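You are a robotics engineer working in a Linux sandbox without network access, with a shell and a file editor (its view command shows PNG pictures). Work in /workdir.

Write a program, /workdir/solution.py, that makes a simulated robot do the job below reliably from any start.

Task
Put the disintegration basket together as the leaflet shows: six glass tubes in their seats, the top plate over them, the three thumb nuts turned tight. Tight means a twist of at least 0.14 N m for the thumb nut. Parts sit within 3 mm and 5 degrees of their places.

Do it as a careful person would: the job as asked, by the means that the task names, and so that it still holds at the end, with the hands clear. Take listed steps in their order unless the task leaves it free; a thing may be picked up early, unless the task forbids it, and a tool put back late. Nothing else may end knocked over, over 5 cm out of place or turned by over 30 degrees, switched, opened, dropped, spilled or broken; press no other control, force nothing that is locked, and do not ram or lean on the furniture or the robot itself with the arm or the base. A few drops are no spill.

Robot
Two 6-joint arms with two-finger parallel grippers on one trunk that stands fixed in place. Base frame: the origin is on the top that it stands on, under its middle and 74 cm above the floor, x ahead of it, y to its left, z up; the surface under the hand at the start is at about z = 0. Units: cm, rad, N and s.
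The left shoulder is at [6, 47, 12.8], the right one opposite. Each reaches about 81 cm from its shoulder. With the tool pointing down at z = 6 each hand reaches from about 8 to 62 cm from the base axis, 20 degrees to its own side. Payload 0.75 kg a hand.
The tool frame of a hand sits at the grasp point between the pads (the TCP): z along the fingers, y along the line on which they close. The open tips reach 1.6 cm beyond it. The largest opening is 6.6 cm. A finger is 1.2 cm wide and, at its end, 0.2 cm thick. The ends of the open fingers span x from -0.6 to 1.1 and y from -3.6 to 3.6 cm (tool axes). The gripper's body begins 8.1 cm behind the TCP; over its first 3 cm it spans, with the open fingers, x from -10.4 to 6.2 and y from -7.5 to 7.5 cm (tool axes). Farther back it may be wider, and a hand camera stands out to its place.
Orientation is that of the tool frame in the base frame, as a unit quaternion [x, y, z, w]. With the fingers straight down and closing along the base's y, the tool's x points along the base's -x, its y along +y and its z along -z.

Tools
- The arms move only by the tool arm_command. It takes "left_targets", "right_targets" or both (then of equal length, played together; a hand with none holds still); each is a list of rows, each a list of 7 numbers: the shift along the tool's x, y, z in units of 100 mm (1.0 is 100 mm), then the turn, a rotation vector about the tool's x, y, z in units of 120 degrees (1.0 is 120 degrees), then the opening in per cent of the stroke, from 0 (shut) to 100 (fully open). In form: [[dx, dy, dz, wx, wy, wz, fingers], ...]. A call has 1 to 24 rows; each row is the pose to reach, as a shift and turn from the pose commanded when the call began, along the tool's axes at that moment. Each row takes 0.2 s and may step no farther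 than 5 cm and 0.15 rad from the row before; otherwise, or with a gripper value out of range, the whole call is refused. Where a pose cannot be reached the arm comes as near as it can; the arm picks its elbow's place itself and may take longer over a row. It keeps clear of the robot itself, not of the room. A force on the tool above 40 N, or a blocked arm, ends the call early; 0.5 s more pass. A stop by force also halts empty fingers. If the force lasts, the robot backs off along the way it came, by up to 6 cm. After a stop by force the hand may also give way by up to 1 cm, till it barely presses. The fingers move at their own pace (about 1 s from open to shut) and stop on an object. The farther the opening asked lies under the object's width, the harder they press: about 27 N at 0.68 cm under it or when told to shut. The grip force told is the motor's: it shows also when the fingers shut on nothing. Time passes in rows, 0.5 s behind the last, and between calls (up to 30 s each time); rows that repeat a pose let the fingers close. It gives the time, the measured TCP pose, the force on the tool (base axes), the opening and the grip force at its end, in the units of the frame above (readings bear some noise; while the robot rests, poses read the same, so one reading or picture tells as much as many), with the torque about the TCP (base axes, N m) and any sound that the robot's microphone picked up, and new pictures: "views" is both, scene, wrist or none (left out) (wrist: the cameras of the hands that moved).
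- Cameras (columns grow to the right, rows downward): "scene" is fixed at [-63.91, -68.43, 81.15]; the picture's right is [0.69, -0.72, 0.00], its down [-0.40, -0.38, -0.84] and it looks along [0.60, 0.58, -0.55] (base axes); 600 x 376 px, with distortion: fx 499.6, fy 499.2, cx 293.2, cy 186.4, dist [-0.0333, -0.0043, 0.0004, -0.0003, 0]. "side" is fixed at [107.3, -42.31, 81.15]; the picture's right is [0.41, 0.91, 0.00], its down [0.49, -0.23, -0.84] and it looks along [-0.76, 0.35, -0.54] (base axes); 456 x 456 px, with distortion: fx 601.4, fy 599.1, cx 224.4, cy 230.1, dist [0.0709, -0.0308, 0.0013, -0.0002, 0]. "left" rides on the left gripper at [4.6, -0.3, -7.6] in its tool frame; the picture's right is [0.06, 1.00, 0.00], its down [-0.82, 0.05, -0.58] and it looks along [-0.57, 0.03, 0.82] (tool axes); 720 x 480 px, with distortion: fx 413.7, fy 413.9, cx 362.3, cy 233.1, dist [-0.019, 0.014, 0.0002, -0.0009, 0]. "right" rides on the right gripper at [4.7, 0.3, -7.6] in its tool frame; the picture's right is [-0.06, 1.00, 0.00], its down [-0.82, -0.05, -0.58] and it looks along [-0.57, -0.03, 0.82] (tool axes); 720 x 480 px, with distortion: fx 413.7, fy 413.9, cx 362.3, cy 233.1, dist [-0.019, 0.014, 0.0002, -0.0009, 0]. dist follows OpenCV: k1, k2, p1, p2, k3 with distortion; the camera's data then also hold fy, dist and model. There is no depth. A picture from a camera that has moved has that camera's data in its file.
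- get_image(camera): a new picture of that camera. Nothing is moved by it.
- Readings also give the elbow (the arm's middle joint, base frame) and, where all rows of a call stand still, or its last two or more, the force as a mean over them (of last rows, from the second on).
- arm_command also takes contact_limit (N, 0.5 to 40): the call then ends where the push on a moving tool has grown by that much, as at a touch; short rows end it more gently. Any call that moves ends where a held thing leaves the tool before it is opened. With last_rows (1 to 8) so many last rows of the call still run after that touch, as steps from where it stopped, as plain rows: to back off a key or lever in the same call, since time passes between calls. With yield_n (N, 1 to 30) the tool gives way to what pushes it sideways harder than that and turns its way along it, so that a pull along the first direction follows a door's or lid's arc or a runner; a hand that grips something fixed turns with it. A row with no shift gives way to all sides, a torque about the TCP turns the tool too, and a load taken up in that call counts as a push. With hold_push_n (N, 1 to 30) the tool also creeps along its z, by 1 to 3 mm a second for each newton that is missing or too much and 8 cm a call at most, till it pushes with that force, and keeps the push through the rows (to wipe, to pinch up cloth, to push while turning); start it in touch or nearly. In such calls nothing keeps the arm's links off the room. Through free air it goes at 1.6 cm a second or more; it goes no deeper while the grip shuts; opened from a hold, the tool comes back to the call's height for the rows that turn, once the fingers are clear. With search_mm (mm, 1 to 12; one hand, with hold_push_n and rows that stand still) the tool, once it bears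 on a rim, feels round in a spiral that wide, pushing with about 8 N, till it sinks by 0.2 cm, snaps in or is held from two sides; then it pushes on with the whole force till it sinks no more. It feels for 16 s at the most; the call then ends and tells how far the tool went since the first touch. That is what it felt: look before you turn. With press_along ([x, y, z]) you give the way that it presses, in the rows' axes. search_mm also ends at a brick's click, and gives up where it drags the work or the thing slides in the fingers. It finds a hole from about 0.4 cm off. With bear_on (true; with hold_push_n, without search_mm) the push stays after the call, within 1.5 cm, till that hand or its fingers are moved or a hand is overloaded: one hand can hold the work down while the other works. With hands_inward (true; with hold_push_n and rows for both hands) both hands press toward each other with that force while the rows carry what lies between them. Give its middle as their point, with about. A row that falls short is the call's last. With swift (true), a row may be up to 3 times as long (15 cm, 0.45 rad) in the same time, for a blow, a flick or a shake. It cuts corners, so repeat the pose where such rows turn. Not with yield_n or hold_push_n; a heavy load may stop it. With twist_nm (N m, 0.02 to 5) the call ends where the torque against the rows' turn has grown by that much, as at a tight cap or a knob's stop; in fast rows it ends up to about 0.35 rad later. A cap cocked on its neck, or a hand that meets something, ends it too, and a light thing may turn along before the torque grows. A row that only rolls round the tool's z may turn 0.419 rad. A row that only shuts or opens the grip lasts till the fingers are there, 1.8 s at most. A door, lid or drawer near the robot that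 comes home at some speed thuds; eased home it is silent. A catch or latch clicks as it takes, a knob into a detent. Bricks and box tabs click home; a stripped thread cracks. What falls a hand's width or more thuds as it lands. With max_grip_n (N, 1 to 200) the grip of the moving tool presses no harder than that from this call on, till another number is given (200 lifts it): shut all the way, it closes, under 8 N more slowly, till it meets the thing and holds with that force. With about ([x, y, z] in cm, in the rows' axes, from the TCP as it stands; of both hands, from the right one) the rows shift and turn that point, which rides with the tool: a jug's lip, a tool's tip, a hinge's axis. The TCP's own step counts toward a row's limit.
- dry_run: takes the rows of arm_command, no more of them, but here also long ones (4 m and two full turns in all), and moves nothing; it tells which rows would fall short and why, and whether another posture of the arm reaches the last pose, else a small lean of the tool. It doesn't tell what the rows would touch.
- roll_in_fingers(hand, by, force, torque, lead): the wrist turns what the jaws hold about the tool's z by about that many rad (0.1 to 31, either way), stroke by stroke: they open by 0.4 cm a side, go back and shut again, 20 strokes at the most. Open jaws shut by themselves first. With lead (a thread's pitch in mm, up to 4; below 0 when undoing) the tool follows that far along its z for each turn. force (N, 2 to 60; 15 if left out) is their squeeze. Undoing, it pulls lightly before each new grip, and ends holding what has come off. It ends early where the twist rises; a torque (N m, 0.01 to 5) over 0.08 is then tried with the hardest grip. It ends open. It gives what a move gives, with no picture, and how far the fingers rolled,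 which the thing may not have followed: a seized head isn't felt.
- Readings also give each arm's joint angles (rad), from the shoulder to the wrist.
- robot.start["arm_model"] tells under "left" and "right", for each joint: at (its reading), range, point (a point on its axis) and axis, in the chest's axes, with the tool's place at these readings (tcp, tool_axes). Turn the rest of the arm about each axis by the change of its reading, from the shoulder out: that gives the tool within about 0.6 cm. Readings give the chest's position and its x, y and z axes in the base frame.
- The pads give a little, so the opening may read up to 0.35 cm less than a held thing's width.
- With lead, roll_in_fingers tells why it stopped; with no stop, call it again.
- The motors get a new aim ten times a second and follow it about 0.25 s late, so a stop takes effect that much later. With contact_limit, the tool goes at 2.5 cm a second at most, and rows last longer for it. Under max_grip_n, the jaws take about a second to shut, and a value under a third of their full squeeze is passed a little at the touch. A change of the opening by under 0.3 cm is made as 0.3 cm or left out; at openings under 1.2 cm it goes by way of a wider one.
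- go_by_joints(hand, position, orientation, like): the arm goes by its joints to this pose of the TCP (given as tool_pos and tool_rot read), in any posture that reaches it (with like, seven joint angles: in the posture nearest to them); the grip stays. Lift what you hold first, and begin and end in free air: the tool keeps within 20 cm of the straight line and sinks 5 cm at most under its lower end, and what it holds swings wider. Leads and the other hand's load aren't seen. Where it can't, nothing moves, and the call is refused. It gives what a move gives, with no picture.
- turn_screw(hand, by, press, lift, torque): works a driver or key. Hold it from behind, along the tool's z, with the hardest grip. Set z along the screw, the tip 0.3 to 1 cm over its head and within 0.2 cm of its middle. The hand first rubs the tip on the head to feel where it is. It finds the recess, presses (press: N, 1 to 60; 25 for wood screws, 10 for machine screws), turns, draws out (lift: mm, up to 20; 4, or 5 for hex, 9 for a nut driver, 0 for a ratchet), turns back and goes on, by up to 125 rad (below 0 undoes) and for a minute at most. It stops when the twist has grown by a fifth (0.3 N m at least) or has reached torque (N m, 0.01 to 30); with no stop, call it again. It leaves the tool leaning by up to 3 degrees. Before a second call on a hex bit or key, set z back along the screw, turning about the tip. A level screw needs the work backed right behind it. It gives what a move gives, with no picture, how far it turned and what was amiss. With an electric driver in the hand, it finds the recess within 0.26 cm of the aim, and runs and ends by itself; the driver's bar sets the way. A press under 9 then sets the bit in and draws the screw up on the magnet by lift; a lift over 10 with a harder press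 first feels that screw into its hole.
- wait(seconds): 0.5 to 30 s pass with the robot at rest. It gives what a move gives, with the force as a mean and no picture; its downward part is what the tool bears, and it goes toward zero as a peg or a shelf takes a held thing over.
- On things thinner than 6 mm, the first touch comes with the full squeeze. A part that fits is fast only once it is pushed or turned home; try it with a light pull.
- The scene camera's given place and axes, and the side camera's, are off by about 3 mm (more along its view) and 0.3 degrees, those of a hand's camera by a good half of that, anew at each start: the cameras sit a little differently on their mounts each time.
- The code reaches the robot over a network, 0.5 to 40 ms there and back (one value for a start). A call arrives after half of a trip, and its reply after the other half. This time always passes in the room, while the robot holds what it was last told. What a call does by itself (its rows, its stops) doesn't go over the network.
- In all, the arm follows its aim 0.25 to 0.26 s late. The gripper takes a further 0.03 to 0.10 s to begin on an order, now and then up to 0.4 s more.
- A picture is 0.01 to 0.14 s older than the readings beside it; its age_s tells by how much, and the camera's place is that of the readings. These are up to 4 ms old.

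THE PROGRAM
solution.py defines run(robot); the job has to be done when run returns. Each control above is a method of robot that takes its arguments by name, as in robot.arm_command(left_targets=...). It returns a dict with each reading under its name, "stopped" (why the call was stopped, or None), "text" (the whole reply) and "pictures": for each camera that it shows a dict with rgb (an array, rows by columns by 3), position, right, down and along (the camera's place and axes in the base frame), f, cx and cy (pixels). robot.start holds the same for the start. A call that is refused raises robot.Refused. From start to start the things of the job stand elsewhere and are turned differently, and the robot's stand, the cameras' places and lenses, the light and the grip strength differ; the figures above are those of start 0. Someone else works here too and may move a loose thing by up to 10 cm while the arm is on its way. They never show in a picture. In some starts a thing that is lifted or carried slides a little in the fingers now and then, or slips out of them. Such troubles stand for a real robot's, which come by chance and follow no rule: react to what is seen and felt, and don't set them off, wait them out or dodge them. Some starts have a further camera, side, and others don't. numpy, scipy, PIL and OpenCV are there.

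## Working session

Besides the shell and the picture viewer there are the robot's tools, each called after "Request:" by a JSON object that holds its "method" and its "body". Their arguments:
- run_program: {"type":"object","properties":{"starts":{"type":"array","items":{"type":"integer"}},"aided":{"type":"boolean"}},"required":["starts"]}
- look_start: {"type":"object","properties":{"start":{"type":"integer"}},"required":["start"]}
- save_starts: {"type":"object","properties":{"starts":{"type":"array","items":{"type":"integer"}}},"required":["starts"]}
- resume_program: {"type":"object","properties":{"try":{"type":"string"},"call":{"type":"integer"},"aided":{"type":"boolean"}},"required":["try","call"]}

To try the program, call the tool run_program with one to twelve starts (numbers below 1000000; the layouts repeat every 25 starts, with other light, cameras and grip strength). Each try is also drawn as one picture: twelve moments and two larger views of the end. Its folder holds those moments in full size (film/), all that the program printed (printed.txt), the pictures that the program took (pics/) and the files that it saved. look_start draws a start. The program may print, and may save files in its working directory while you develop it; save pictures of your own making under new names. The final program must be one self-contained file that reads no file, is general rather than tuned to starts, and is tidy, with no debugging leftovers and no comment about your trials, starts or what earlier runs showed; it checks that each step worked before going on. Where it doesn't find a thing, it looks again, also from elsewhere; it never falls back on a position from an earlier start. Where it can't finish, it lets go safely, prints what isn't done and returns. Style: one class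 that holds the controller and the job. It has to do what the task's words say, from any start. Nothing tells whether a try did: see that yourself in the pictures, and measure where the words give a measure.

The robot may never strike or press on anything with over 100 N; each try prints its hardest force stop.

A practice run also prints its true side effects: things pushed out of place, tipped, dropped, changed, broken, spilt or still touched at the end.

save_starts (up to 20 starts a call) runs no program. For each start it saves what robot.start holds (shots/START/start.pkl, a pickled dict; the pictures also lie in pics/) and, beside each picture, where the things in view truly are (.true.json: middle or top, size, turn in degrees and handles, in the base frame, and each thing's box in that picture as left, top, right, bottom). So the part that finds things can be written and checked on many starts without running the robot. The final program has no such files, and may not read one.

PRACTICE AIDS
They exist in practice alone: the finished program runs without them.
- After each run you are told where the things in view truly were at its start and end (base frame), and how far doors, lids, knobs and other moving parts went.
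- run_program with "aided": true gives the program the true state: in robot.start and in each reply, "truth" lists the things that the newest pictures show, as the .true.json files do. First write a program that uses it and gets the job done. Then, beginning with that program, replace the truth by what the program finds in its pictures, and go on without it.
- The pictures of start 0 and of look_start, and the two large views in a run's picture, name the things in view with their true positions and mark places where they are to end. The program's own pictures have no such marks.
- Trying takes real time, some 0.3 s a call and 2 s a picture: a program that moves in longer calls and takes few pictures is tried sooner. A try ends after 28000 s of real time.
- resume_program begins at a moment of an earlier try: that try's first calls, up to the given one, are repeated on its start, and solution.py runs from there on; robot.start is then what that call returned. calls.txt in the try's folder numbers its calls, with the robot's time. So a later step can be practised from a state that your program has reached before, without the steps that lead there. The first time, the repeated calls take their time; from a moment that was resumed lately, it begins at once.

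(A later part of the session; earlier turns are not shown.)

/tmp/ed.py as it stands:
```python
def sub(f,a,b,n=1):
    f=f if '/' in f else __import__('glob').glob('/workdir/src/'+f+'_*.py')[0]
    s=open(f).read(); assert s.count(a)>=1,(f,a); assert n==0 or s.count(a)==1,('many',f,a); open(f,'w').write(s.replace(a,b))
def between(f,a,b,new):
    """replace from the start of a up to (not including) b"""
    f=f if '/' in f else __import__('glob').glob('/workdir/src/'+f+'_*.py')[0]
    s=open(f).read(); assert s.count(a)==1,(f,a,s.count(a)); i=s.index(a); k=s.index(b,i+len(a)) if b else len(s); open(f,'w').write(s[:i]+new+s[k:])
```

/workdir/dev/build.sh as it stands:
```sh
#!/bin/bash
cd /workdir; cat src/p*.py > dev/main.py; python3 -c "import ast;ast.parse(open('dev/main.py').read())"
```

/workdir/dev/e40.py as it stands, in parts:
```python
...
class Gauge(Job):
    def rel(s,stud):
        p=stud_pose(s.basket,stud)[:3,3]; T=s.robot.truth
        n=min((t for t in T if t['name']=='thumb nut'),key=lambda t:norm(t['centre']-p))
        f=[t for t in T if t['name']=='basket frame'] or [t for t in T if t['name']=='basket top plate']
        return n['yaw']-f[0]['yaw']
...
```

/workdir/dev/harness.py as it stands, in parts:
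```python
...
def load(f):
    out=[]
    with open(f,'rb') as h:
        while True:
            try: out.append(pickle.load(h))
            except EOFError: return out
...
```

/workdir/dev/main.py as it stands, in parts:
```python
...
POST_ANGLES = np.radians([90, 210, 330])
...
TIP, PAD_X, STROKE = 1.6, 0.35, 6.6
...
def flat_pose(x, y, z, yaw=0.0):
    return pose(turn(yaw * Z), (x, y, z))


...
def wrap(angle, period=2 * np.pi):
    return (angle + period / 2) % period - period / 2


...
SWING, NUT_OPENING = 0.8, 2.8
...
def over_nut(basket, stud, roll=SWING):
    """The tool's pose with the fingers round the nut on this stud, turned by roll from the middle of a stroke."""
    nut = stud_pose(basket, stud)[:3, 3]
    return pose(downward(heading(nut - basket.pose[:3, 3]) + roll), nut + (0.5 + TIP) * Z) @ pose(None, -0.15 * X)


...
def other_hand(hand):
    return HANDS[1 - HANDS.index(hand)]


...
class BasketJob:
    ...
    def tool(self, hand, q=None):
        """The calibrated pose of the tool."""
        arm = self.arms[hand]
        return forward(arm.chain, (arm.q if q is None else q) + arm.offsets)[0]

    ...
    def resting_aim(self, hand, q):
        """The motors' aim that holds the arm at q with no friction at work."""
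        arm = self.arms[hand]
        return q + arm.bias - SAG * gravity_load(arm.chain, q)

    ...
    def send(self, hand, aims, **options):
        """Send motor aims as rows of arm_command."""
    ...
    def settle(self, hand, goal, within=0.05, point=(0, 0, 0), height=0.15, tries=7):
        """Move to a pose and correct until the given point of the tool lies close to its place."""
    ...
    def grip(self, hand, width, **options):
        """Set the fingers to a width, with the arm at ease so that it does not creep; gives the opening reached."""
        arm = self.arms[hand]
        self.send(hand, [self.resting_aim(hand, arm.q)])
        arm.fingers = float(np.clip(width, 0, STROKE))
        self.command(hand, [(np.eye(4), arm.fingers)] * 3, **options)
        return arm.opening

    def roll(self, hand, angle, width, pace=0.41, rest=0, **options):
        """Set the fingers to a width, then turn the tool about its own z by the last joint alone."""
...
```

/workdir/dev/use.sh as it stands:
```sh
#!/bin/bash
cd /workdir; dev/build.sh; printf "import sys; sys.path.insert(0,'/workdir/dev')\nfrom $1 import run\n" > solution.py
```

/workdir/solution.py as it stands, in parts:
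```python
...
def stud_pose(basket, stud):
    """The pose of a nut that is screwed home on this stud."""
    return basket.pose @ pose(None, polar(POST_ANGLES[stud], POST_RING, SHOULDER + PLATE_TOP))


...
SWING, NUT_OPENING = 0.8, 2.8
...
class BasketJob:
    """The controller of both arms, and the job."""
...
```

View /workdir/v/turns.png

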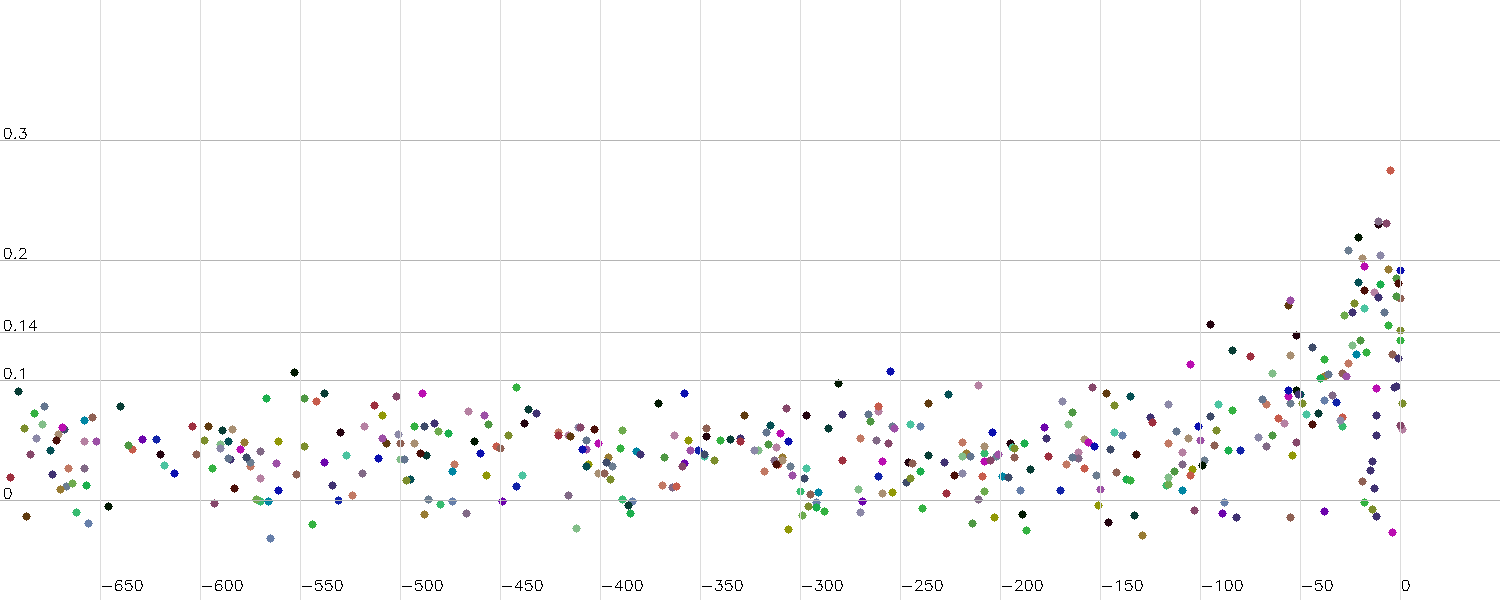

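```bash
cd /workdir; python3 - <<'E'
import pickle
O=pickle.load(open('/tmp/turns.pkl','rb'))
for run,S in O.items():
    for st,s in S.items():
        z=s['z']; ch=[(int(b[0]),b[1]) for a,b in zip(z,z[1:]) if a[1]!=b[1]]
        print(run[-2:],st,int(s['total']),'z0',z[0][1],'steps',[int(p[3]) for p in s['pts'][:2]],'|',' '.join(f"{int(p[0])}:{'S' if p[2] else '%.2f'%p[1]}" for p in s['pts'][-7:]))
s=O['045_start61']
for st in s: print([(int(p[0]),p[4]) for p in s[st]['pts']]); z=s[st]['z']; print([(int(b[0]),b[1]) for a,b in zip(z,z[1:]) if a[1]!=b[1]])
s=O['045_start53']
for st in s: z=s[st]['z']; print([(int(b[0]),b[1]) for a,b in zip(z,z[1:]) if a[1]!=b[1]])
E
```

```text
53 1 2207 z0 9.3 steps [93, 93] | 1967:0.06 2017:0.01 2068:0.05 2119:-0.00 2169:0.08 2195:S 2207:S
53 0 2211 z0 9.3 steps [90, 92] | 1975:0.04 2026:0.03 2078:-0.01 2127:0.12 2170:0.07 2201:S 2212:S
53 2 2266 z0 9.3 steps [92, 92] | 2071:0.05 2120:-0.02 2171:0.15 2214:0.14 2255:0.23 2254:S 2266:S
56 2 2201 z0 9.3 steps [91, 91] | 1990:0.10 2040:0.04 2092:0.04 2143:0.06 2188:0.17 2202:S 2202:0.06
56 1 2205 z0 9.3 steps [92, 92] | 1986:0.05 2038:0.03 2089:0.05 2138:0.08 2179:0.11 2202:S 2206:S
56 0 2210 z0 9.3 steps [93, 91] | 2008:0.04 2058:0.02 2112:0.03 2155:0.08 2184:0.21 2208:S 2210:S
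57 1 2211 z0 9.3 steps [92, 88] | 1822:0.00 1911:0.01 2003:0.04 2094:0.01 2182:0.06 2204:S 2212:S
57 0 2208 z0 9.3 steps [92, 91] | 1826:0.04 1917:0.01 2009:0.02 2099:0.01 2186:0.12 2205:S 2208:S
57 2 2210 z0 9.3 steps [90, 90] | 1821:0.06 1911:-0.01 2002:0.01 2094:0.01 2182:0.15 2203:S 2210:S
61 1 2199 z0 9.3 steps [93, 93] | 2095:0.03 2145:0.04 2186:S 2196:S 2197:S 2199:S 2199:S
61 0 1979 z0 9.3 steps [93, 92] | 1628:0.04 1718:0.02 1809:0.01 1899:0.04 1947:0.08 1962:S 1978:S
61 2 1977 z0 9.3 steps [88, 93] | 1619:0.03 1708:-0.00 1799:0.06 1888:-0.01 1939:-0.01 1976:S 1977:S
62 2 2221 z0 9.3 steps [92, 91] | 1806:0.05 1893:0.07 1985:0.08 2074:0.09 2165:0.16 2203:S 2222:S
62 1 2217 z0 9.3 steps [93, 92] | 1902:0.06 1991:0.09 2082:0.09 2167:0.09 2196:0.18 2217:S 2218:S
62 0 2275 z0 9.3 steps [92, 86] | 1994:0.10 2086:-0.01 2176:0.03 2223:0.09 2254:0.22 2272:S 2276:S
65 1 2201 z0 9.3 steps [92, 91] | 2040:0.03 2092:0.03 2134:0.04 2167:0.09 2190:0.23 2201:S 2201:S
65 0 2204 z0 9.3 steps [92, 91] | 1895:0.04 1987:0.04 2075:-0.03 2166:0.10 2198:0.19 2204:S 2205:S
65 2 2265 z0 9.3 steps [90, 91] | 2107:0.03 2160:0.02 2204:0.07 2236:0.07 2260:0.27 2265:S 2265:S
66 1 2249 z0 9.3 steps [93, 92] | 2158:0.08 2202:0.07 2231:0.16 2247:S 2247:S 2249:S 2249:S
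66 0 2211 z0 9.3 steps [92, 87] | 1992:0.04 2045:0.06 2095:0.02 2147:0.11 2187:0.13 2210:S 2211:S
66 2 2209 z0 9.3 steps [90, 90] | 2199:0.20 2205:S 2206:S 2205:S 2208:S 2209:S 2209:S
68 2 2206 z0 9.3 steps [91, 92] | 2018:0.05 2069:0.02 2120:0.04 2166:0.10 2196:0.18 2203:S 2207:S
68 1 2211 z0 9.3 steps [92, 91] | 2003:0.04 2053:0.05 2105:0.05 2156:0.12 2192:0.20 2205:S 2211:S
68 0 2303 z0 9.3 steps [92, 90] | 2056:0.01 2107:0.02 2158:0.04 2208:0.07 2259:0.13 2295:S 2304:S
69 1 2215 z0 9.4 steps [93, 89] | 2160:-0.01 2186:0.11 2196:0.02 2211:0.12 2215:0.17 2215:S 2215:S
69 0 2213 z0 9.4 steps [92, 91] | 2108:0.11 2157:0.09 2195:0.19 2201:0.09 2209:-0.03 2212:S 2213:S
69 2 2204 z0 9.3 steps [90, 91] | 2050:0.09 2101:-0.01 2152:0.05 2197:0.23 2204:0.06 2204:S 2204:S
70 1 2215 z0 9.3 steps [92, 93] | 2203:-0.01 2204:0.17 2212:0.09 2213:0.09 2214:S 2214:0.12 2216:S
70 0 2201 z0 9.3 steps [87, 91] | 2037:0.04 2089:0.06 2132:0.08 2165:0.10 2193:0.16 2200:S 2201:S
70 2 2252 z0 9.3 steps [83, 92] | 2139:0.02 2188:0.05 2232:0.13 2250:0.18 2250:S 2250:0.17 2251:S
71 2 2217 z0 9.3 steps [92, 92] | 2179:0.12 2199:-0.00 2200:0.12 2211:0.15 2217:0.13 2217:S 2217:S
71 1 2215 z0 9.3 steps [89, 91] | 2123:0.06 2166:0.08 2192:0.16 2201:-0.01 2215:0.14 2215:S 2216:0.08
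71 0 2206 z0 9.4 steps [92, 90] | 1983:0.02 2074:0.04 2162:0.06 2188:0.17 2205:0.18 2206:S 2206:S
73 1 2202 z0 9.4 steps [92, 90] | 2001:0.04 2052:0.01 2102:0.05 2147:0.17 2175:0.10 2198:S 2203:S
73 0 2242 z0 9.3 steps [92, 91] | 1963:0.03 2015:0.01 2066:0.04 2118:0.06 2167:0.12 2203:S 2243:S
73 2 2252 z0 9.3 steps [92, 90] | 2048:0.06 2099:0.04 2151:0.06 2196:0.09 2222:S 2252:0.19 2253:S
[(92, 465), (185, 467), (276, 469), (367, 474), (458, 476), (550, 478), (641, 483), (730, 485), (822, 487), (910, 493), (1001, 495), (1090, 497), (1182, 503), (1274, 505), (1364, 507), (1456, 511), (1547, 513), (1638, 515), (1690, 521), (1742, 523), (1793, 525), (1843, 530), (1893, 532), (1945, 534), (1996, 538), (2048, 540), (2095, 542), (2145, 549), (2186, 551), (2196, 564), (2197, 754), (2199, 841), (2199, 850)]
[(185, 9.2), (641, 9.1), (1090, 9.0), (1547, 8.9), (1996, 8.8)]
[(93, 953), (185, 955), (276, 957), (368, 962), (458, 964), (549, 966), (638, 973), (729, 975), (817, 977), (909, 982), (997, 984), (1088, 986), (1178, 990), (1269, 992), (1357, 994), (1448, 999), (1537, 1001), (1628, 1003), (1718, 1008), (1809, 1010), (1899, 1012), (1947, 1017), (1962, 1019), (1978, 1030)]
[(185, 9.2), (638, 9.1), (1088, 9.0), (1537, 8.9), (1978, 8.8), (1979, 8.9), (1979, 8.8), (1979, 8.9), (1979, 8.8), (1979, 8.9), (1979, 8.8), (1978, 8.9), (1978, 8.8), (1978, 8.9), (1978, 8.8)]
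[(88, 1140), (181, 1142), (269, 1144), (361, 1148), (449, 1150), (540, 1152), (627, 1158), (720, 1160), (808, 1162), (899, 1167), (988, 1169), (1079, 1171), (1168, 1175), (1260, 1177), (1348, 1179), (1439, 1184), (1528, 1186), (1619, 1188), (1708, 1192), (1799, 1194), (1888, 1196), (1939, 1201), (1976, 1203), (1977, 1213)]
[(181, 9.2), (627, 9.1), (1079, 9.0), (1528, 8.9), (1976, 8.8), (1976, 8.9), (1976, 8.8), (1977, 8.9), (1977, 8.8)]
[(185, 9.2), (640, 9.1), (1097, 9.0), (1551, 8.9), (1967, 8.8), (2017, 8.9), (2017, 8.8), (2207, 8.9), (2207, 8.8)]
[(182, 9.2), (273, 9.3), (273, 9.2), (638, 9.1), (913, 9.2), (913, 9.1), (1093, 9.0), (1185, 9.1), (1185, 9.0), (1520, 8.9), (1724, 9.0), (1724, 8.9), (1975, 8.8), (2078, 8.9), (2078, 8.8), (2201, 8.9), (2201, 8.8), (2212, 8.9), (2211, 8.8)]
[(185, 9.2), (641, 9.1), (1097, 9.0), (1555, 8.9), (1969, 8.8), (2254, 8.9), (2254, 8.8)]
```

```bash
cd /workdir; grep -n "STEP\|TROUBLE\|tighten\|shift_basket\|SUNK\|stroke\| mate" runs/045_start61/trace.txt | cut -c1-170 | sed -n 18,90p; python3 - <<'E'
import sys; sys.path.insert(0,'dev')
from harness import load
L=load('runs/045_start61/log.pkl')
last=None
for k,(n,a,r) in enumerate(L):
    T=r.get('truth') or []
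    p=[t for t in T if t['name']=='basket top plate']
    if p and p[0]['centre'][2]>9:
        f=[t for t in T if t['name']=='basket frame']
        x=(p[0]['centre'][2],p[0]['tilt'],f and f[0]['centre'][2],f and f[0]['tilt'])
        if x!=last: print(k,x,end='; ')
        last=x
print(); print([t for t in L[-2][2]['truth'] if 'plate' in t['name'] or 'nut' in t['name']])
E
python3 dev/turns.py 042; python3 dev/turns.py 041;  python3 dev/turns.py 040
```

```text
100:[269 351s]  mate
108:[286 371s]   SUNK 0.78/0.78 calls 9 off [-0.07  0.22] F [-2.7 12.3  0.4]
113:[291 375s] STEP 8 [1, 2, 3, 4, 5] False set() set() cpu 33
123:[313 410s] STEP 9 [1, 2, 3, 4, 5] False set() set() cpu 38
128:[323 423s]  mate
136:[340 441s]   SUNK 0.72/0.78 calls 8 off [-0.1   0.11] F [-2.4  8.1  1.5]
141:[345 446s] STEP 10 [0, 1, 2, 3, 4, 5] False set() set() cpu 40
146:[356 460s]  mate
151:[372 477s]   SUNK 1.33/1.60 calls 9 off [-0.05 -0.15] F [ -1.9 -10.    4.2]
154:[376 481s] STEP 11 [0, 1, 2, 3, 4, 5] True set() set() cpu 40
159:[388 494s]  mate
164:[401 508s]   SUNK 0.49/0.55 calls 6 off [-0.    0.01] F [-2.9 -9.8 -0.3]
169:[406 513s] STEP 12 [0, 1, 2, 3, 4, 5] True {1} set() cpu 41
170:[406 513s]  tighten
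171:[406 513s]  shift_basket
205:[553 747s]   stroke stopped ask 0.200 angle 0.9 twist -0.080 open 1.8 stopped in row 5 (left hand): the torque grew by the amount asked; the
209:[566 761s]   stroke stopped ask 0.200 angle 0.9 twist -0.080 open 1.84 stopped in row 4 (left hand): the torque grew by the amount asked; the
210:[567 761s] TROUBLE a nut is not seen on its stud ['tighten:2116', 'screw:2167', 'see_nut:2057']
217:[626 846s] STEP 13 [0, 1, 2, 3, 4, 5] True {1} set() cpu 54
218:[626 846s]  tighten
219:[628 850s] TROUBLE a nut is not seen on its stud ['tighten:2113', 'see_nut:2057']
224:[678 919s] STEP 14 [0, 1, 2, 3, 4, 5] True {1} set() cpu 60
225:[678 919s]  tighten
227:[683 926s] TROUBLE a nut is not seen on its stud ['tighten:2113', 'see_nut:2057']
232:[733 994s] STEP 15 [0, 1, 2, 3, 4, 5] True {1} set() cpu 66
233:[733 994s]  tighten
244:[756 1020s]   stroke stopped ask 0.200 angle 0.9 twist -0.130 open 1.88 stopped in row 5 (left hand): the torque grew by the amount asked; the
245:[757 1020s] TROUBLE a nut is not seen on its stud ['tighten:2116', 'screw:2167', 'see_nut:2057']
252:[816 1104s] STEP 16 [0, 1, 2, 3, 4, 5] True {1} set() cpu 73
253:[816 1104s]  tighten
264:[843 1134s]   stroke stopped ask 0.200 angle 0.9 twist -0.070 open 1.8 stopped in row 4 (left hand): the torque grew by the amount asked; the
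268:[852 1143s]   stroke stopped ask 0.200 angle 0.9 twist -0.050 open 1.84 stopped in row 4 (left hand): the torque grew by the amount asked; the
273:[874 1183s] STEP 17 [0, 1, 2, 3, 4, 5] True {1} {1} cpu 76
278:[886 1194s]  mate
283:[897 1207s]   SUNK 0.48/0.55 calls 6 off [-0.14 -0.12] F [-0.5 -2.1  1.9]
288:[902 1211s] STEP 18 [0, 1, 2, 3, 4, 5] True {0, 1} {1} cpu 77
289:[902 1211s]  tighten
290:[902 1211s]  shift_basket
320:[1021 1398s]   stroke stopped ask 0.200 angle 0.9 twist -0.120 open 1.8 stopped in row 4 (right hand): the torque grew by the amount asked; th
324:[1032 1410s]   stroke stopped ask 0.200 angle 0.9 twist -0.100 open 1.84 stopped in row 5 (right hand): the torque grew by the amount asked; th
329:[1054 1448s] STEP 19 [0, 1, 2, 3, 4, 5] True {0, 1} {0, 1} cpu 84
334:[1066 1460s]  mate
339:[1079 1474s]   SUNK 0.61/0.55 calls 8 off [-0.01 -0.04] F [ -2.9 -11.1   0.8]
344:[1084 1479s] STEP 20 [0, 1, 2, 3, 4, 5] True {0, 1, 2} {0, 1} cpu 85
345:[1084 1479s]  tighten
346:[1084 1479s]  shift_basket
376:[1205 1670s]   stroke stopped ask 0.200 angle 0.9 twist -0.040 open 1.8 stopped in row 6 (right hand): the torque grew by the amount asked; th
380:[1215 1681s]   stroke stopped ask 0.200 angle 0.9 twist -0.090 open 1.84 stopped in row 4 (right hand): the torque grew by the amount asked; th
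357 (13.5, 1, 4.6, 0); 359 (12.2, 1, 4.6, 0); 361 (12.0, 1, 4.6, 0); 362 (11.8, 2, 4.6, 0); 364 (11.6, 2, 4.6, 0); 365 (11.5, 2, 4.6, 0); 366 (11.3, 2, 4.6, 0); 367 (10.8, 3, 4.6, 0); 368 (10.8, 2, 4.6, 0); 369 (10.4, 3, 4.6, 0); 370 (10.1, 3, 4.6, 0); 372 (10.1, 2, 4.6, 0); 373 (10.1, 3, 4.6, 0); 374 (9.9, 0, 4.6, 0); 564 (9.9, 1, 4.6, 0); 754 (9.9, 0, 4.6, 0); 756 (9.9, 1, 4.6, 0); 842 (9.9, 0, 4.6, 0); 843 (9.9, 1, 4.6, 0); 850 (9.9, 0, 4.6, 0); 852 (9.9, 1, 4.6, 0); 915 (9.9, 0, 4.6, 0); 916 (9.9, 1, 4.6, 0); 1018 (9.9, 0, 4.6, 0); 1020 (9.9, 1, 4.6, 0); 1021 (9.9, 0, 4.6, 0); 1177 (9.9, 1, 4.6, 0); 1178 (9.9, 0, 4.6, 0); 
[{'name': 'basket top plate', 'centre': [19.6, 1.1, 9.9], 'size': [9.2, 9.2, 4.7], 'yaw': 98.0, 'tilt': 0, 'foot_top_z': [7.5, 12.3]}, {'name': 'thumb nut', 'centre': [22.1, -2.0, 8.8], 'size': [2.0, 1.9, 1.2], 'yaw': 64.0, 'tilt': 0, 'foot_top_z': [8.2, 9.5]}, {'name': 'thumb nut', 'centre': [21.1, 4.8, 8.8], 'size': [2.0, 1.9, 1.2], 'yaw': 12.0, 'tilt': 0, 'foot_top_z': [8.2, 9.4]}, {'name': 'thumb nut', 'centre': [15.8, 0.5, 8.8], 'size': [2.0, 1.9, 1.2], 'yaw': 77.0, 'tilt': 0, 'foot_top_z': [8.2, 9.4]}, {'name': 'top plate holder', 'centre': [20.0, -30.5, 0.4], 'size': [19.0, 12.8, 0.8], 'yaw': -90.0, 'tilt': 0, 'foot_top_z': [0.0, 0.8]}]
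042_start11 [2203, 2280, 2223]
042_start12 [2211]
042_start2 [2206, 2214, 2239]
042_start20 [2209, 2240, 2215]
042_start23 [2203]
042_start24 [2206, 2205, 2260]
042_start31 [2207, 2206, 2207]
042_start40 [1981, 1985, 2180]
042_start7 [2196, 2216, 2206]
042_start9 [2252, 2201, 2241]
041_start1 [2299, 1962, 1979]
041_start10 [2205, 2218, 2268]
041_start14 [2207, 2264, 2198]
041_start15 [2208, 2215, 4]
041_start17 [2205, 2210, 2208]
041_start22 [2206, 2208, 2209]
041_start4 [2217, 2207, 2212]
041_start6 [2206, 2271]
040_start0 [2204, 2271, 2217]
040_start10 [2263, 2, 2219]
040_start13 [2248, 2207, 2223]
040_start14 []
040_start5 [2210, 2207, 2217]
040_start8 [2209, 2230, 2263]
```

```bash
cd /workdir/dev; python3 - <<'E'
from ed import *
between('p8','''        """Turn the nut until it is down and has stopped''','''        basket, arm = self.basket, self.arms[hand]
        height, hard, stops''','''        """Turn the nut until it is down and has twice stopped the hand by its twist; then pull it tighter by two more strokes.

        The fingers draw the basket along, so they keep their place till the nut has to be in the middle of the pads.
        The last strokes are short, and lie where the fork's push on the nut goes squarely into a pad.
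        """
''')
E
cd ..; sed -n '/def screw/,/def next_step/p' src/p8_job.py; cat dev/ed.py
```

```text
    def screw(self, hand, stud, second, fork):
        """Turn the nut until it is down and has twice stopped the hand by its twist; then pull it tighter by two more strokes.

        The fingers draw the basket along, so they keep their place till the nut has to be in the middle of the pads.
        The last strokes are short, and lie where the fork's push on the nut goes squarely into a pad.
        """
        basket, arm = self.basket, self.arms[hand]
        height, hard, stops = self.see_nut(hand, stud), 0, 0
        first, way = Record(pose=basket.pose), polar(heading(fork[:3, 2]))
        square = wrap(POST_ANGLES[stud] - POST_ANGLES[second]) / 4
        for _ in range(30):
            drift = (stud_pose(basket, second) - stud_pose(first, second))[:3, 3]
            if stops == 2 or hard > 10 or abs(drift @ way) > 2.5 or abs(np.cross(drift, way)[2]) > 1.3:
                break
            self.steady(other_hand(hand), shifted(fork, drift @ way * way))
            firm = hard or height < 0.16
            start = over_nut(first, stud, min(square + 0.65, SWING) if firm else SWING)
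            nut = apply(inv(start), stud_pose(basket, stud)[:3, 3])[:2]
            on_pads = np.clip(nut, (0.15 if hard else -0.25, -0.25), (0.4, 0.25))
            self.settle(hand, start @ flat_pose(*(nut - on_pads), 0), 0.12, (0, 0, TIP), 0.12)
            self.send(hand, [self.resting_aim(hand, arm.q)])
            for _ in range(3):
                felt = self.stroke(hand, 0.9 if firm else 2 * SWING, np.clip(0.23 - 0.015 * hard, 0.17, 0.2))
                if felt != 'easy':
                    break
            if stops and felt == 'slipped':
                break
            height = self.see_nut(hand, stud)
            hard, stops = hard + (felt != 'easy'), stops + (felt == 'stopped' and height < 0.25)
        if not stops:
            raise Trouble('a nut does not come tight')

    def next_step(self):
def sub(f,a,b,n=1):
    f=f if '/' in f else __import__('glob').glob('/workdir/src/'+f+'_*.py')[0]
    s=open(f).read(); assert s.count(a)>=1,(f,a); assert n==0 or s.count(a)==1,('many',f,a); open(f,'w').write(s.replace(a,b))
def between(f,a,b,new):
    """replace from the start of a up to (not including) b"""
    f=f if '/' in f else __import__('glob').glob('/workdir/src/'+f+'_*.py')[0]
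    s=open(f).read(); assert s.count(a)==1,(f,a,s.count(a)); i=s.index(a); k=s.index(b,i+len(a)) if b else len(s); open(f,'w').write(s[:i]+new+s[k:])
```

```bash
cd /workdir/dev; python3 - <<'E'
from ed import *
sub('p8','''        for _ in range(30):
            drift = (stud_pose(basket, second) - stud_pose(first, second))[:3, 3]
            if stops == 2 or hard > 10 or''','''        for _ in range(32):
            drift = (stud_pose(basket, second) - stud_pose(first, second))[:3, 3]
            if stops == 4 or hard > 12 or''')
between('p8','''            for _ in range(3):
                felt = self.stroke(''','''        if not stops:''','''            seated = stops >= 2
            twist = 0.3 if seated else np.clip(0.23 - 0.015 * hard, 0.17, 0.2)
            for _ in range(3):
                felt = self.stroke(hand, 0.9 if firm else 2 * SWING, twist)
                if seated or felt != 'easy':
                    break
            height = self.see_nut(hand, stud)
            hard, stops = hard + (felt != 'easy'), stops + (seated or felt == 'stopped' and height < 0.25)
''')
E
cat > e41.py <<'E'
"""run the tightening again on the nuts of a finished try, printing what each stroke gains"""
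from e40 import *
import e40
class Again(Gauge):
    screw=BasketJob.screw
    def see_nut(s,hand,stud):
        s.stud=stud; return super().see_nut(hand,stud)
    def stroke(s,hand,angle,twist):
        r0=s.rel(s.stud); F=lambda:[t for t in s.robot.truth if t['name'] in('basket frame','basket top plate')][0]; f0=F()
        r=BasketJob.stroke(s,hand,angle,twist); f=F()
        x=[x for x in s.robot.recent if 'twist_nm' in x[0]][-1][1]
        print('nut',s.stud,hand[0],'ask %.2f'%twist,r,'gain %d'%((r0-s.rel(s.stud)+180)%360-180),'tw %.2f'%x[hand+'_ft_torque'][2],'open',x[hand+'_opening'],
              'moved',(np.array(f['centre'])-f0['centre']).round(1),f['yaw']-f0['yaw'],'tilt',f['tilt'],(x['stopped'] or '')[11:16],'CRACK' if 'crack' in x['text'] else '')
        return r
e40.Gauge=Again
E
cd ..; dev/use.sh e41; cat solution.py
```

```text
import sys; sys.path.insert(0,'/workdir/dev')
from e41 import run
```

Request:
{"method": "resume_program", "body": {"try": "046_start100", "call": 1092, "aided": true}}

```text
start 100: the program ran to its end; ended at 2090 s after 391 calls; force stops 0; side effects: none; picture: runs/049_start100/film.png
truly, at the start (base frame, cm): basket frame middle [18.9, 6.1, 4.6], turned 51.0 degrees; basket tube middle [10.4, 35.1, 3.9], turned -117.0 degrees; basket tube middle [17.6, 31.0, 4.7], turned 21.0 degrees; basket tube middle [19.8, 24.6, 4.7], turned -4.0 degrees; basket tube middle [23.9, 25.4, 4.7], turned -173.0 degrees; basket tube middle [16.6, 14.1, 1.8], turned 180.0 degrees; basket tube middle [14.8, 23.9, 4.7], turned 28.0 degrees; basket top plate middle [24.5, -13.9, 3.2], turned 163.0 degrees; thumb nut middle [8.4, -31.9, 0.6], turned 158.0 degrees; thumb nut middle [22.5, -31.0, 1.0], turned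 174.0 degrees; thumb nut middle [15.5, -21.3, 1.4], turned -13.0 degrees; basket leaflet middle [49.1, -0.2, 13.3], turned -101.0 degrees; basket tube holder middle [20.0, 28.5, 1.0], turned -90.0 degrees; top plate holder middle [20.0, -20.5, 0.4], turned -90.0 degrees
truly, at the end (base frame, cm): basket frame middle [16.8, 4.1, 4.6], turned 32.0 degrees; basket tube middle [16.9, 1.3, 4.3], turned 147.0 degrees; basket tube middle [16.7, 7.0, 4.3], turned -108.0 degrees; basket tube middle [19.2, 5.7, 4.3], turned -15.0 degrees; basket tube middle [14.3, 5.5, 4.3], turned 108.0 degrees; basket tube middle [19.3, 2.8, 4.3], turned -126.0 degrees; basket tube middle [14.3, 2.6, 4.3], turned 57.0 degrees; basket top plate middle [16.8, 4.1, 9.8], turned 152.0 degrees; thumb nut middle [14.9, 0.7, 8.8], turned 72.0 degrees; thumb nut middle [14.7, 7.5, 8.8], turned 109.0 degrees; thumb nut middle [20.7, 4.3, 8.8], turned 22.0 degrees; basket tube holder middle [20.0, 28.5, 1.0], turned -90.0 degrees; top plate holder middle [20.0, -20.5, 0.4], turned -90.0 degrees
nut 0 r ask 0.20 stopped gain 1 tw -0.06 open 1.88 moved [-0.2  0.2  0. ] -2.0 tilt 0 row 4 
nut 0 r ask 0.20 hard gain 0 tw 0.21 open 1.81 moved [-0.3  0.4  0. ] 4.0 tilt 0  
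nut 0 r ask 0.20 stopped gain 3 tw 0.01 open 1.86 moved [-0.1  0.4  0. ] -6.0 tilt 0 row 4 
nut 0 r ask 0.30 slipped gain 9 tw -0.06 open 0.0 moved [-0.3  0.7  0. ] 8.0 tilt 0 row 6 
nut 0 r ask 0.30 slipped gain 0 tw -0.03 open 0.0 moved [-0.1  0.7  0. ] 6.0 tilt 0 row 5 
nut 1 r ask 0.20 hard gain 14 tw 0.16 open 1.91 moved [-0.2  0.   0. ] 2.0 tilt 0  
nut 1 r ask 0.20 stopped gain 1 tw -0.03 open 1.84 moved [0.1 0.4 0. ] -5.0 tilt 0 row 6 
nut 1 r ask 0.20 stopped gain 0 tw -0.01 open 1.88 moved [-0.2 -0.4  0. ] -1.0 tilt 0 row 4 
nut 1 r ask 0.30 hard gain 2 tw 0.25 open 1.86 moved [-0.3  0.5  0. ] 2.0 tilt 0  
nut 1 r ask 0.30 easy gain 1 tw 0.13 open 1.84 moved [-0.3  0.4  0. ] -2.0 tilt 0  
nut 2 r ask 0.20 stopped gain 0 tw -0.05 open 1.84 moved [-0.1  0.3  0. ] -5.0 tilt 0 row 5 
nut 2 r ask 0.20 stopped gain -1 tw -0.03 open 1.84 moved [0.  0.1 0. ] 0.0 tilt 0 row 5 
nut 2 r ask 0.30 slipped gain 1 tw 0.00 open 0.0 moved [-0.8  1.   0. ] 5.0 tilt 0 row 7 
nut 2 r ask 0.30 slipped gain 0 tw -0.02 open 0.0 moved [-0.5  0.9  0. ] 4.0 tilt 0 row 6
```

```bash
cd /workdir/dev; python3 - <<'E'
from ed import *
sub('p8',"twist = 0.3 if seated else","twist = 0.24 if seated else")
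E
cat > e42.py <<'E'
"""loosen and retighten each nut of a finished try; print the nut's angle after each stroke"""
from e40 import *
import e40
class Again(Gauge):
    def see_nut(s,hand,stud):
        s.stud=stud; return super().see_nut(hand,stud)
    def angle(s):
        r=s.rel(s.stud); s.total+=(s.last-r+180)%360-180; s.last=r; return s.total
    def screw(s,hand,stud,second,fork):
        s.stud=stud; s.last=s.rel(stud); s.total=0; basket=s.basket
        square=wrap(POST_ANGLES[stud]-POST_ANGLES[second])/4
        for cycle in range(3):
            for k in range(4):
                if s.angle()<-35: break
                s.see_nut(hand,stud)
                s.settle(hand,over_nut(basket,stud,max(square-0.45,-SWING))@flat_pose(-0.25,0,0,0),0.12,(0,0,TIP),0.12)
                s.send(hand,[s.resting_aim(hand,s.arms[hand].q)])
                try: s.roll(hand,-0.9,0,0.27,2); s.roll(hand,0.9,NUT_OPENING)
                except Trouble: s.grip(hand,NUT_OPENING)
            s.line_=['nut %d from %d:'%(stud,s.angle())]
            try: BasketJob.screw(s,hand,stud,second,s.tool(other_hand(hand)))
            finally: print(*s.line_)
    def stroke(s,hand,angle,twist):
        r=BasketJob.stroke(s,hand,angle,twist)
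        s.line_.append('%s%.2f:%d'%({'stopped':'S','slipped':'SLIP','hard':'h','easy':'e'}[r],twist,s.angle()))
        return r
e40.Gauge=Again
E
cd ..; dev/use.sh e42
```

```text
(no output)
```

Request:
{"method": "resume_program", "body": {"try": "046_start100", "call": 1092, "aided": true}}

```text
start 100: the program ran to its end; ended at 2877 s after 981 calls; force stops 0; side effects: none; picture: runs/050_start100/film.png
truly, at the start (base frame, cm): basket frame middle [18.9, 6.1, 4.6], turned 51.0 degrees; basket tube middle [10.4, 35.1, 3.9], turned -117.0 degrees; basket tube middle [17.6, 31.0, 4.7], turned 21.0 degrees; basket tube middle [19.8, 24.6, 4.7], turned -4.0 degrees; basket tube middle [23.9, 25.4, 4.7], turned -173.0 degrees; basket tube middle [16.6, 14.1, 1.8], turned 180.0 degrees; basket tube middle [14.8, 23.9, 4.7], turned 28.0 degrees; basket top plate middle [24.5, -13.9, 3.2], turned 163.0 degrees; thumb nut middle [8.4, -31.9, 0.6], turned 158.0 degrees; thumb nut middle [22.5, -31.0, 1.0], turned 174.0 degrees; thumb nut middle [15.5, -21.3, 1.4], turned -13.0 degrees; basket leaflet middle [49.1, -0.2, 13.3], turned -101.0 degrees; basket tube holder middle [20.0, 28.5, 1.0], turned -90.0 degrees; top plate holder middle [20.0, -20.5, 0.4], turned -90.0 degrees
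truly, at the end (base frame, cm): basket frame middle [17.5, -3.1, 4.6], turned 36.0 degrees; basket tube middle [17.8, -6.0, 4.3], turned 160.0 degrees; basket tube middle [17.2, -0.3, 4.3], turned -98.0 degrees; basket tube middle [19.9, -1.4, 4.3], turned -3.0 degrees; basket tube middle [14.9, -1.9, 4.3], turned 116.0 degrees; basket tube middle [20.1, -4.3, 4.3], turned -114.0 degrees; basket tube middle [15.2, -4.8, 4.3], turned 62.0 degrees; basket top plate middle [17.5, -3.1, 9.8], turned 156.0 degrees; thumb nut middle [15.8, -6.7, 8.8], turned -2.0 degrees; thumb nut middle [15.2, 0.1, 8.8], turned 88.0 degrees; thumb nut middle [21.4, -2.7, 8.8], turned -1.0 degrees; basket tube holder middle [20.0, 28.5, 1.0], turned -90.0 degrees; top plate holder middle [20.0, -20.5, 0.4], turned -90.0 degrees
nut 0 from -1: SLIP0.20:-1 h0.20:36 h0.20:39 S0.18:38 SLIP0.17:38
nut 0 from 33: e0.20:38 S0.20:38 e0.20:38 e0.20:39 S0.20:39 e0.24:39 h0.24:38
nut 0 from 38: e0.20:39 e0.20:39 SLIP0.20:38 e0.20:39 S0.20:39
nut 1 from -49: h0.20:-9 e0.20:0 S0.20:-1 S0.20:2 e0.18:33 S0.18:52 h0.24:81 h0.24:95
nut 1 from 94: h0.20:94 h0.20:95 h0.20:95 S0.18:95 S0.17:95 h0.24:94 h0.24:95
nut 1 from 94: h0.20:94 h0.20:94 h0.20:94 S0.18:94 S0.17:95 h0.24:94 SLIP0.24:95
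nut 2 from -1: S0.20:0 e0.20:29 S0.20:29 S0.20:29 h0.24:29 h0.24:29
nut 2 from 27: e0.20:29 e0.20:28 SLIP0.20:29
trouble a nut does not come tight
nut 2 from -2: e0.20:-2 S0.20:-2 S0.20:-1 e0.24:-2 SLIP0.24:-1
nut 2 from -3: S0.20:-2 e0.20:0 SLIP0.20:-1 S0.20:-1 S0.18:-1 e0.24:0
trouble a pose is out of reach
trouble a nut is not seen on its stud
```

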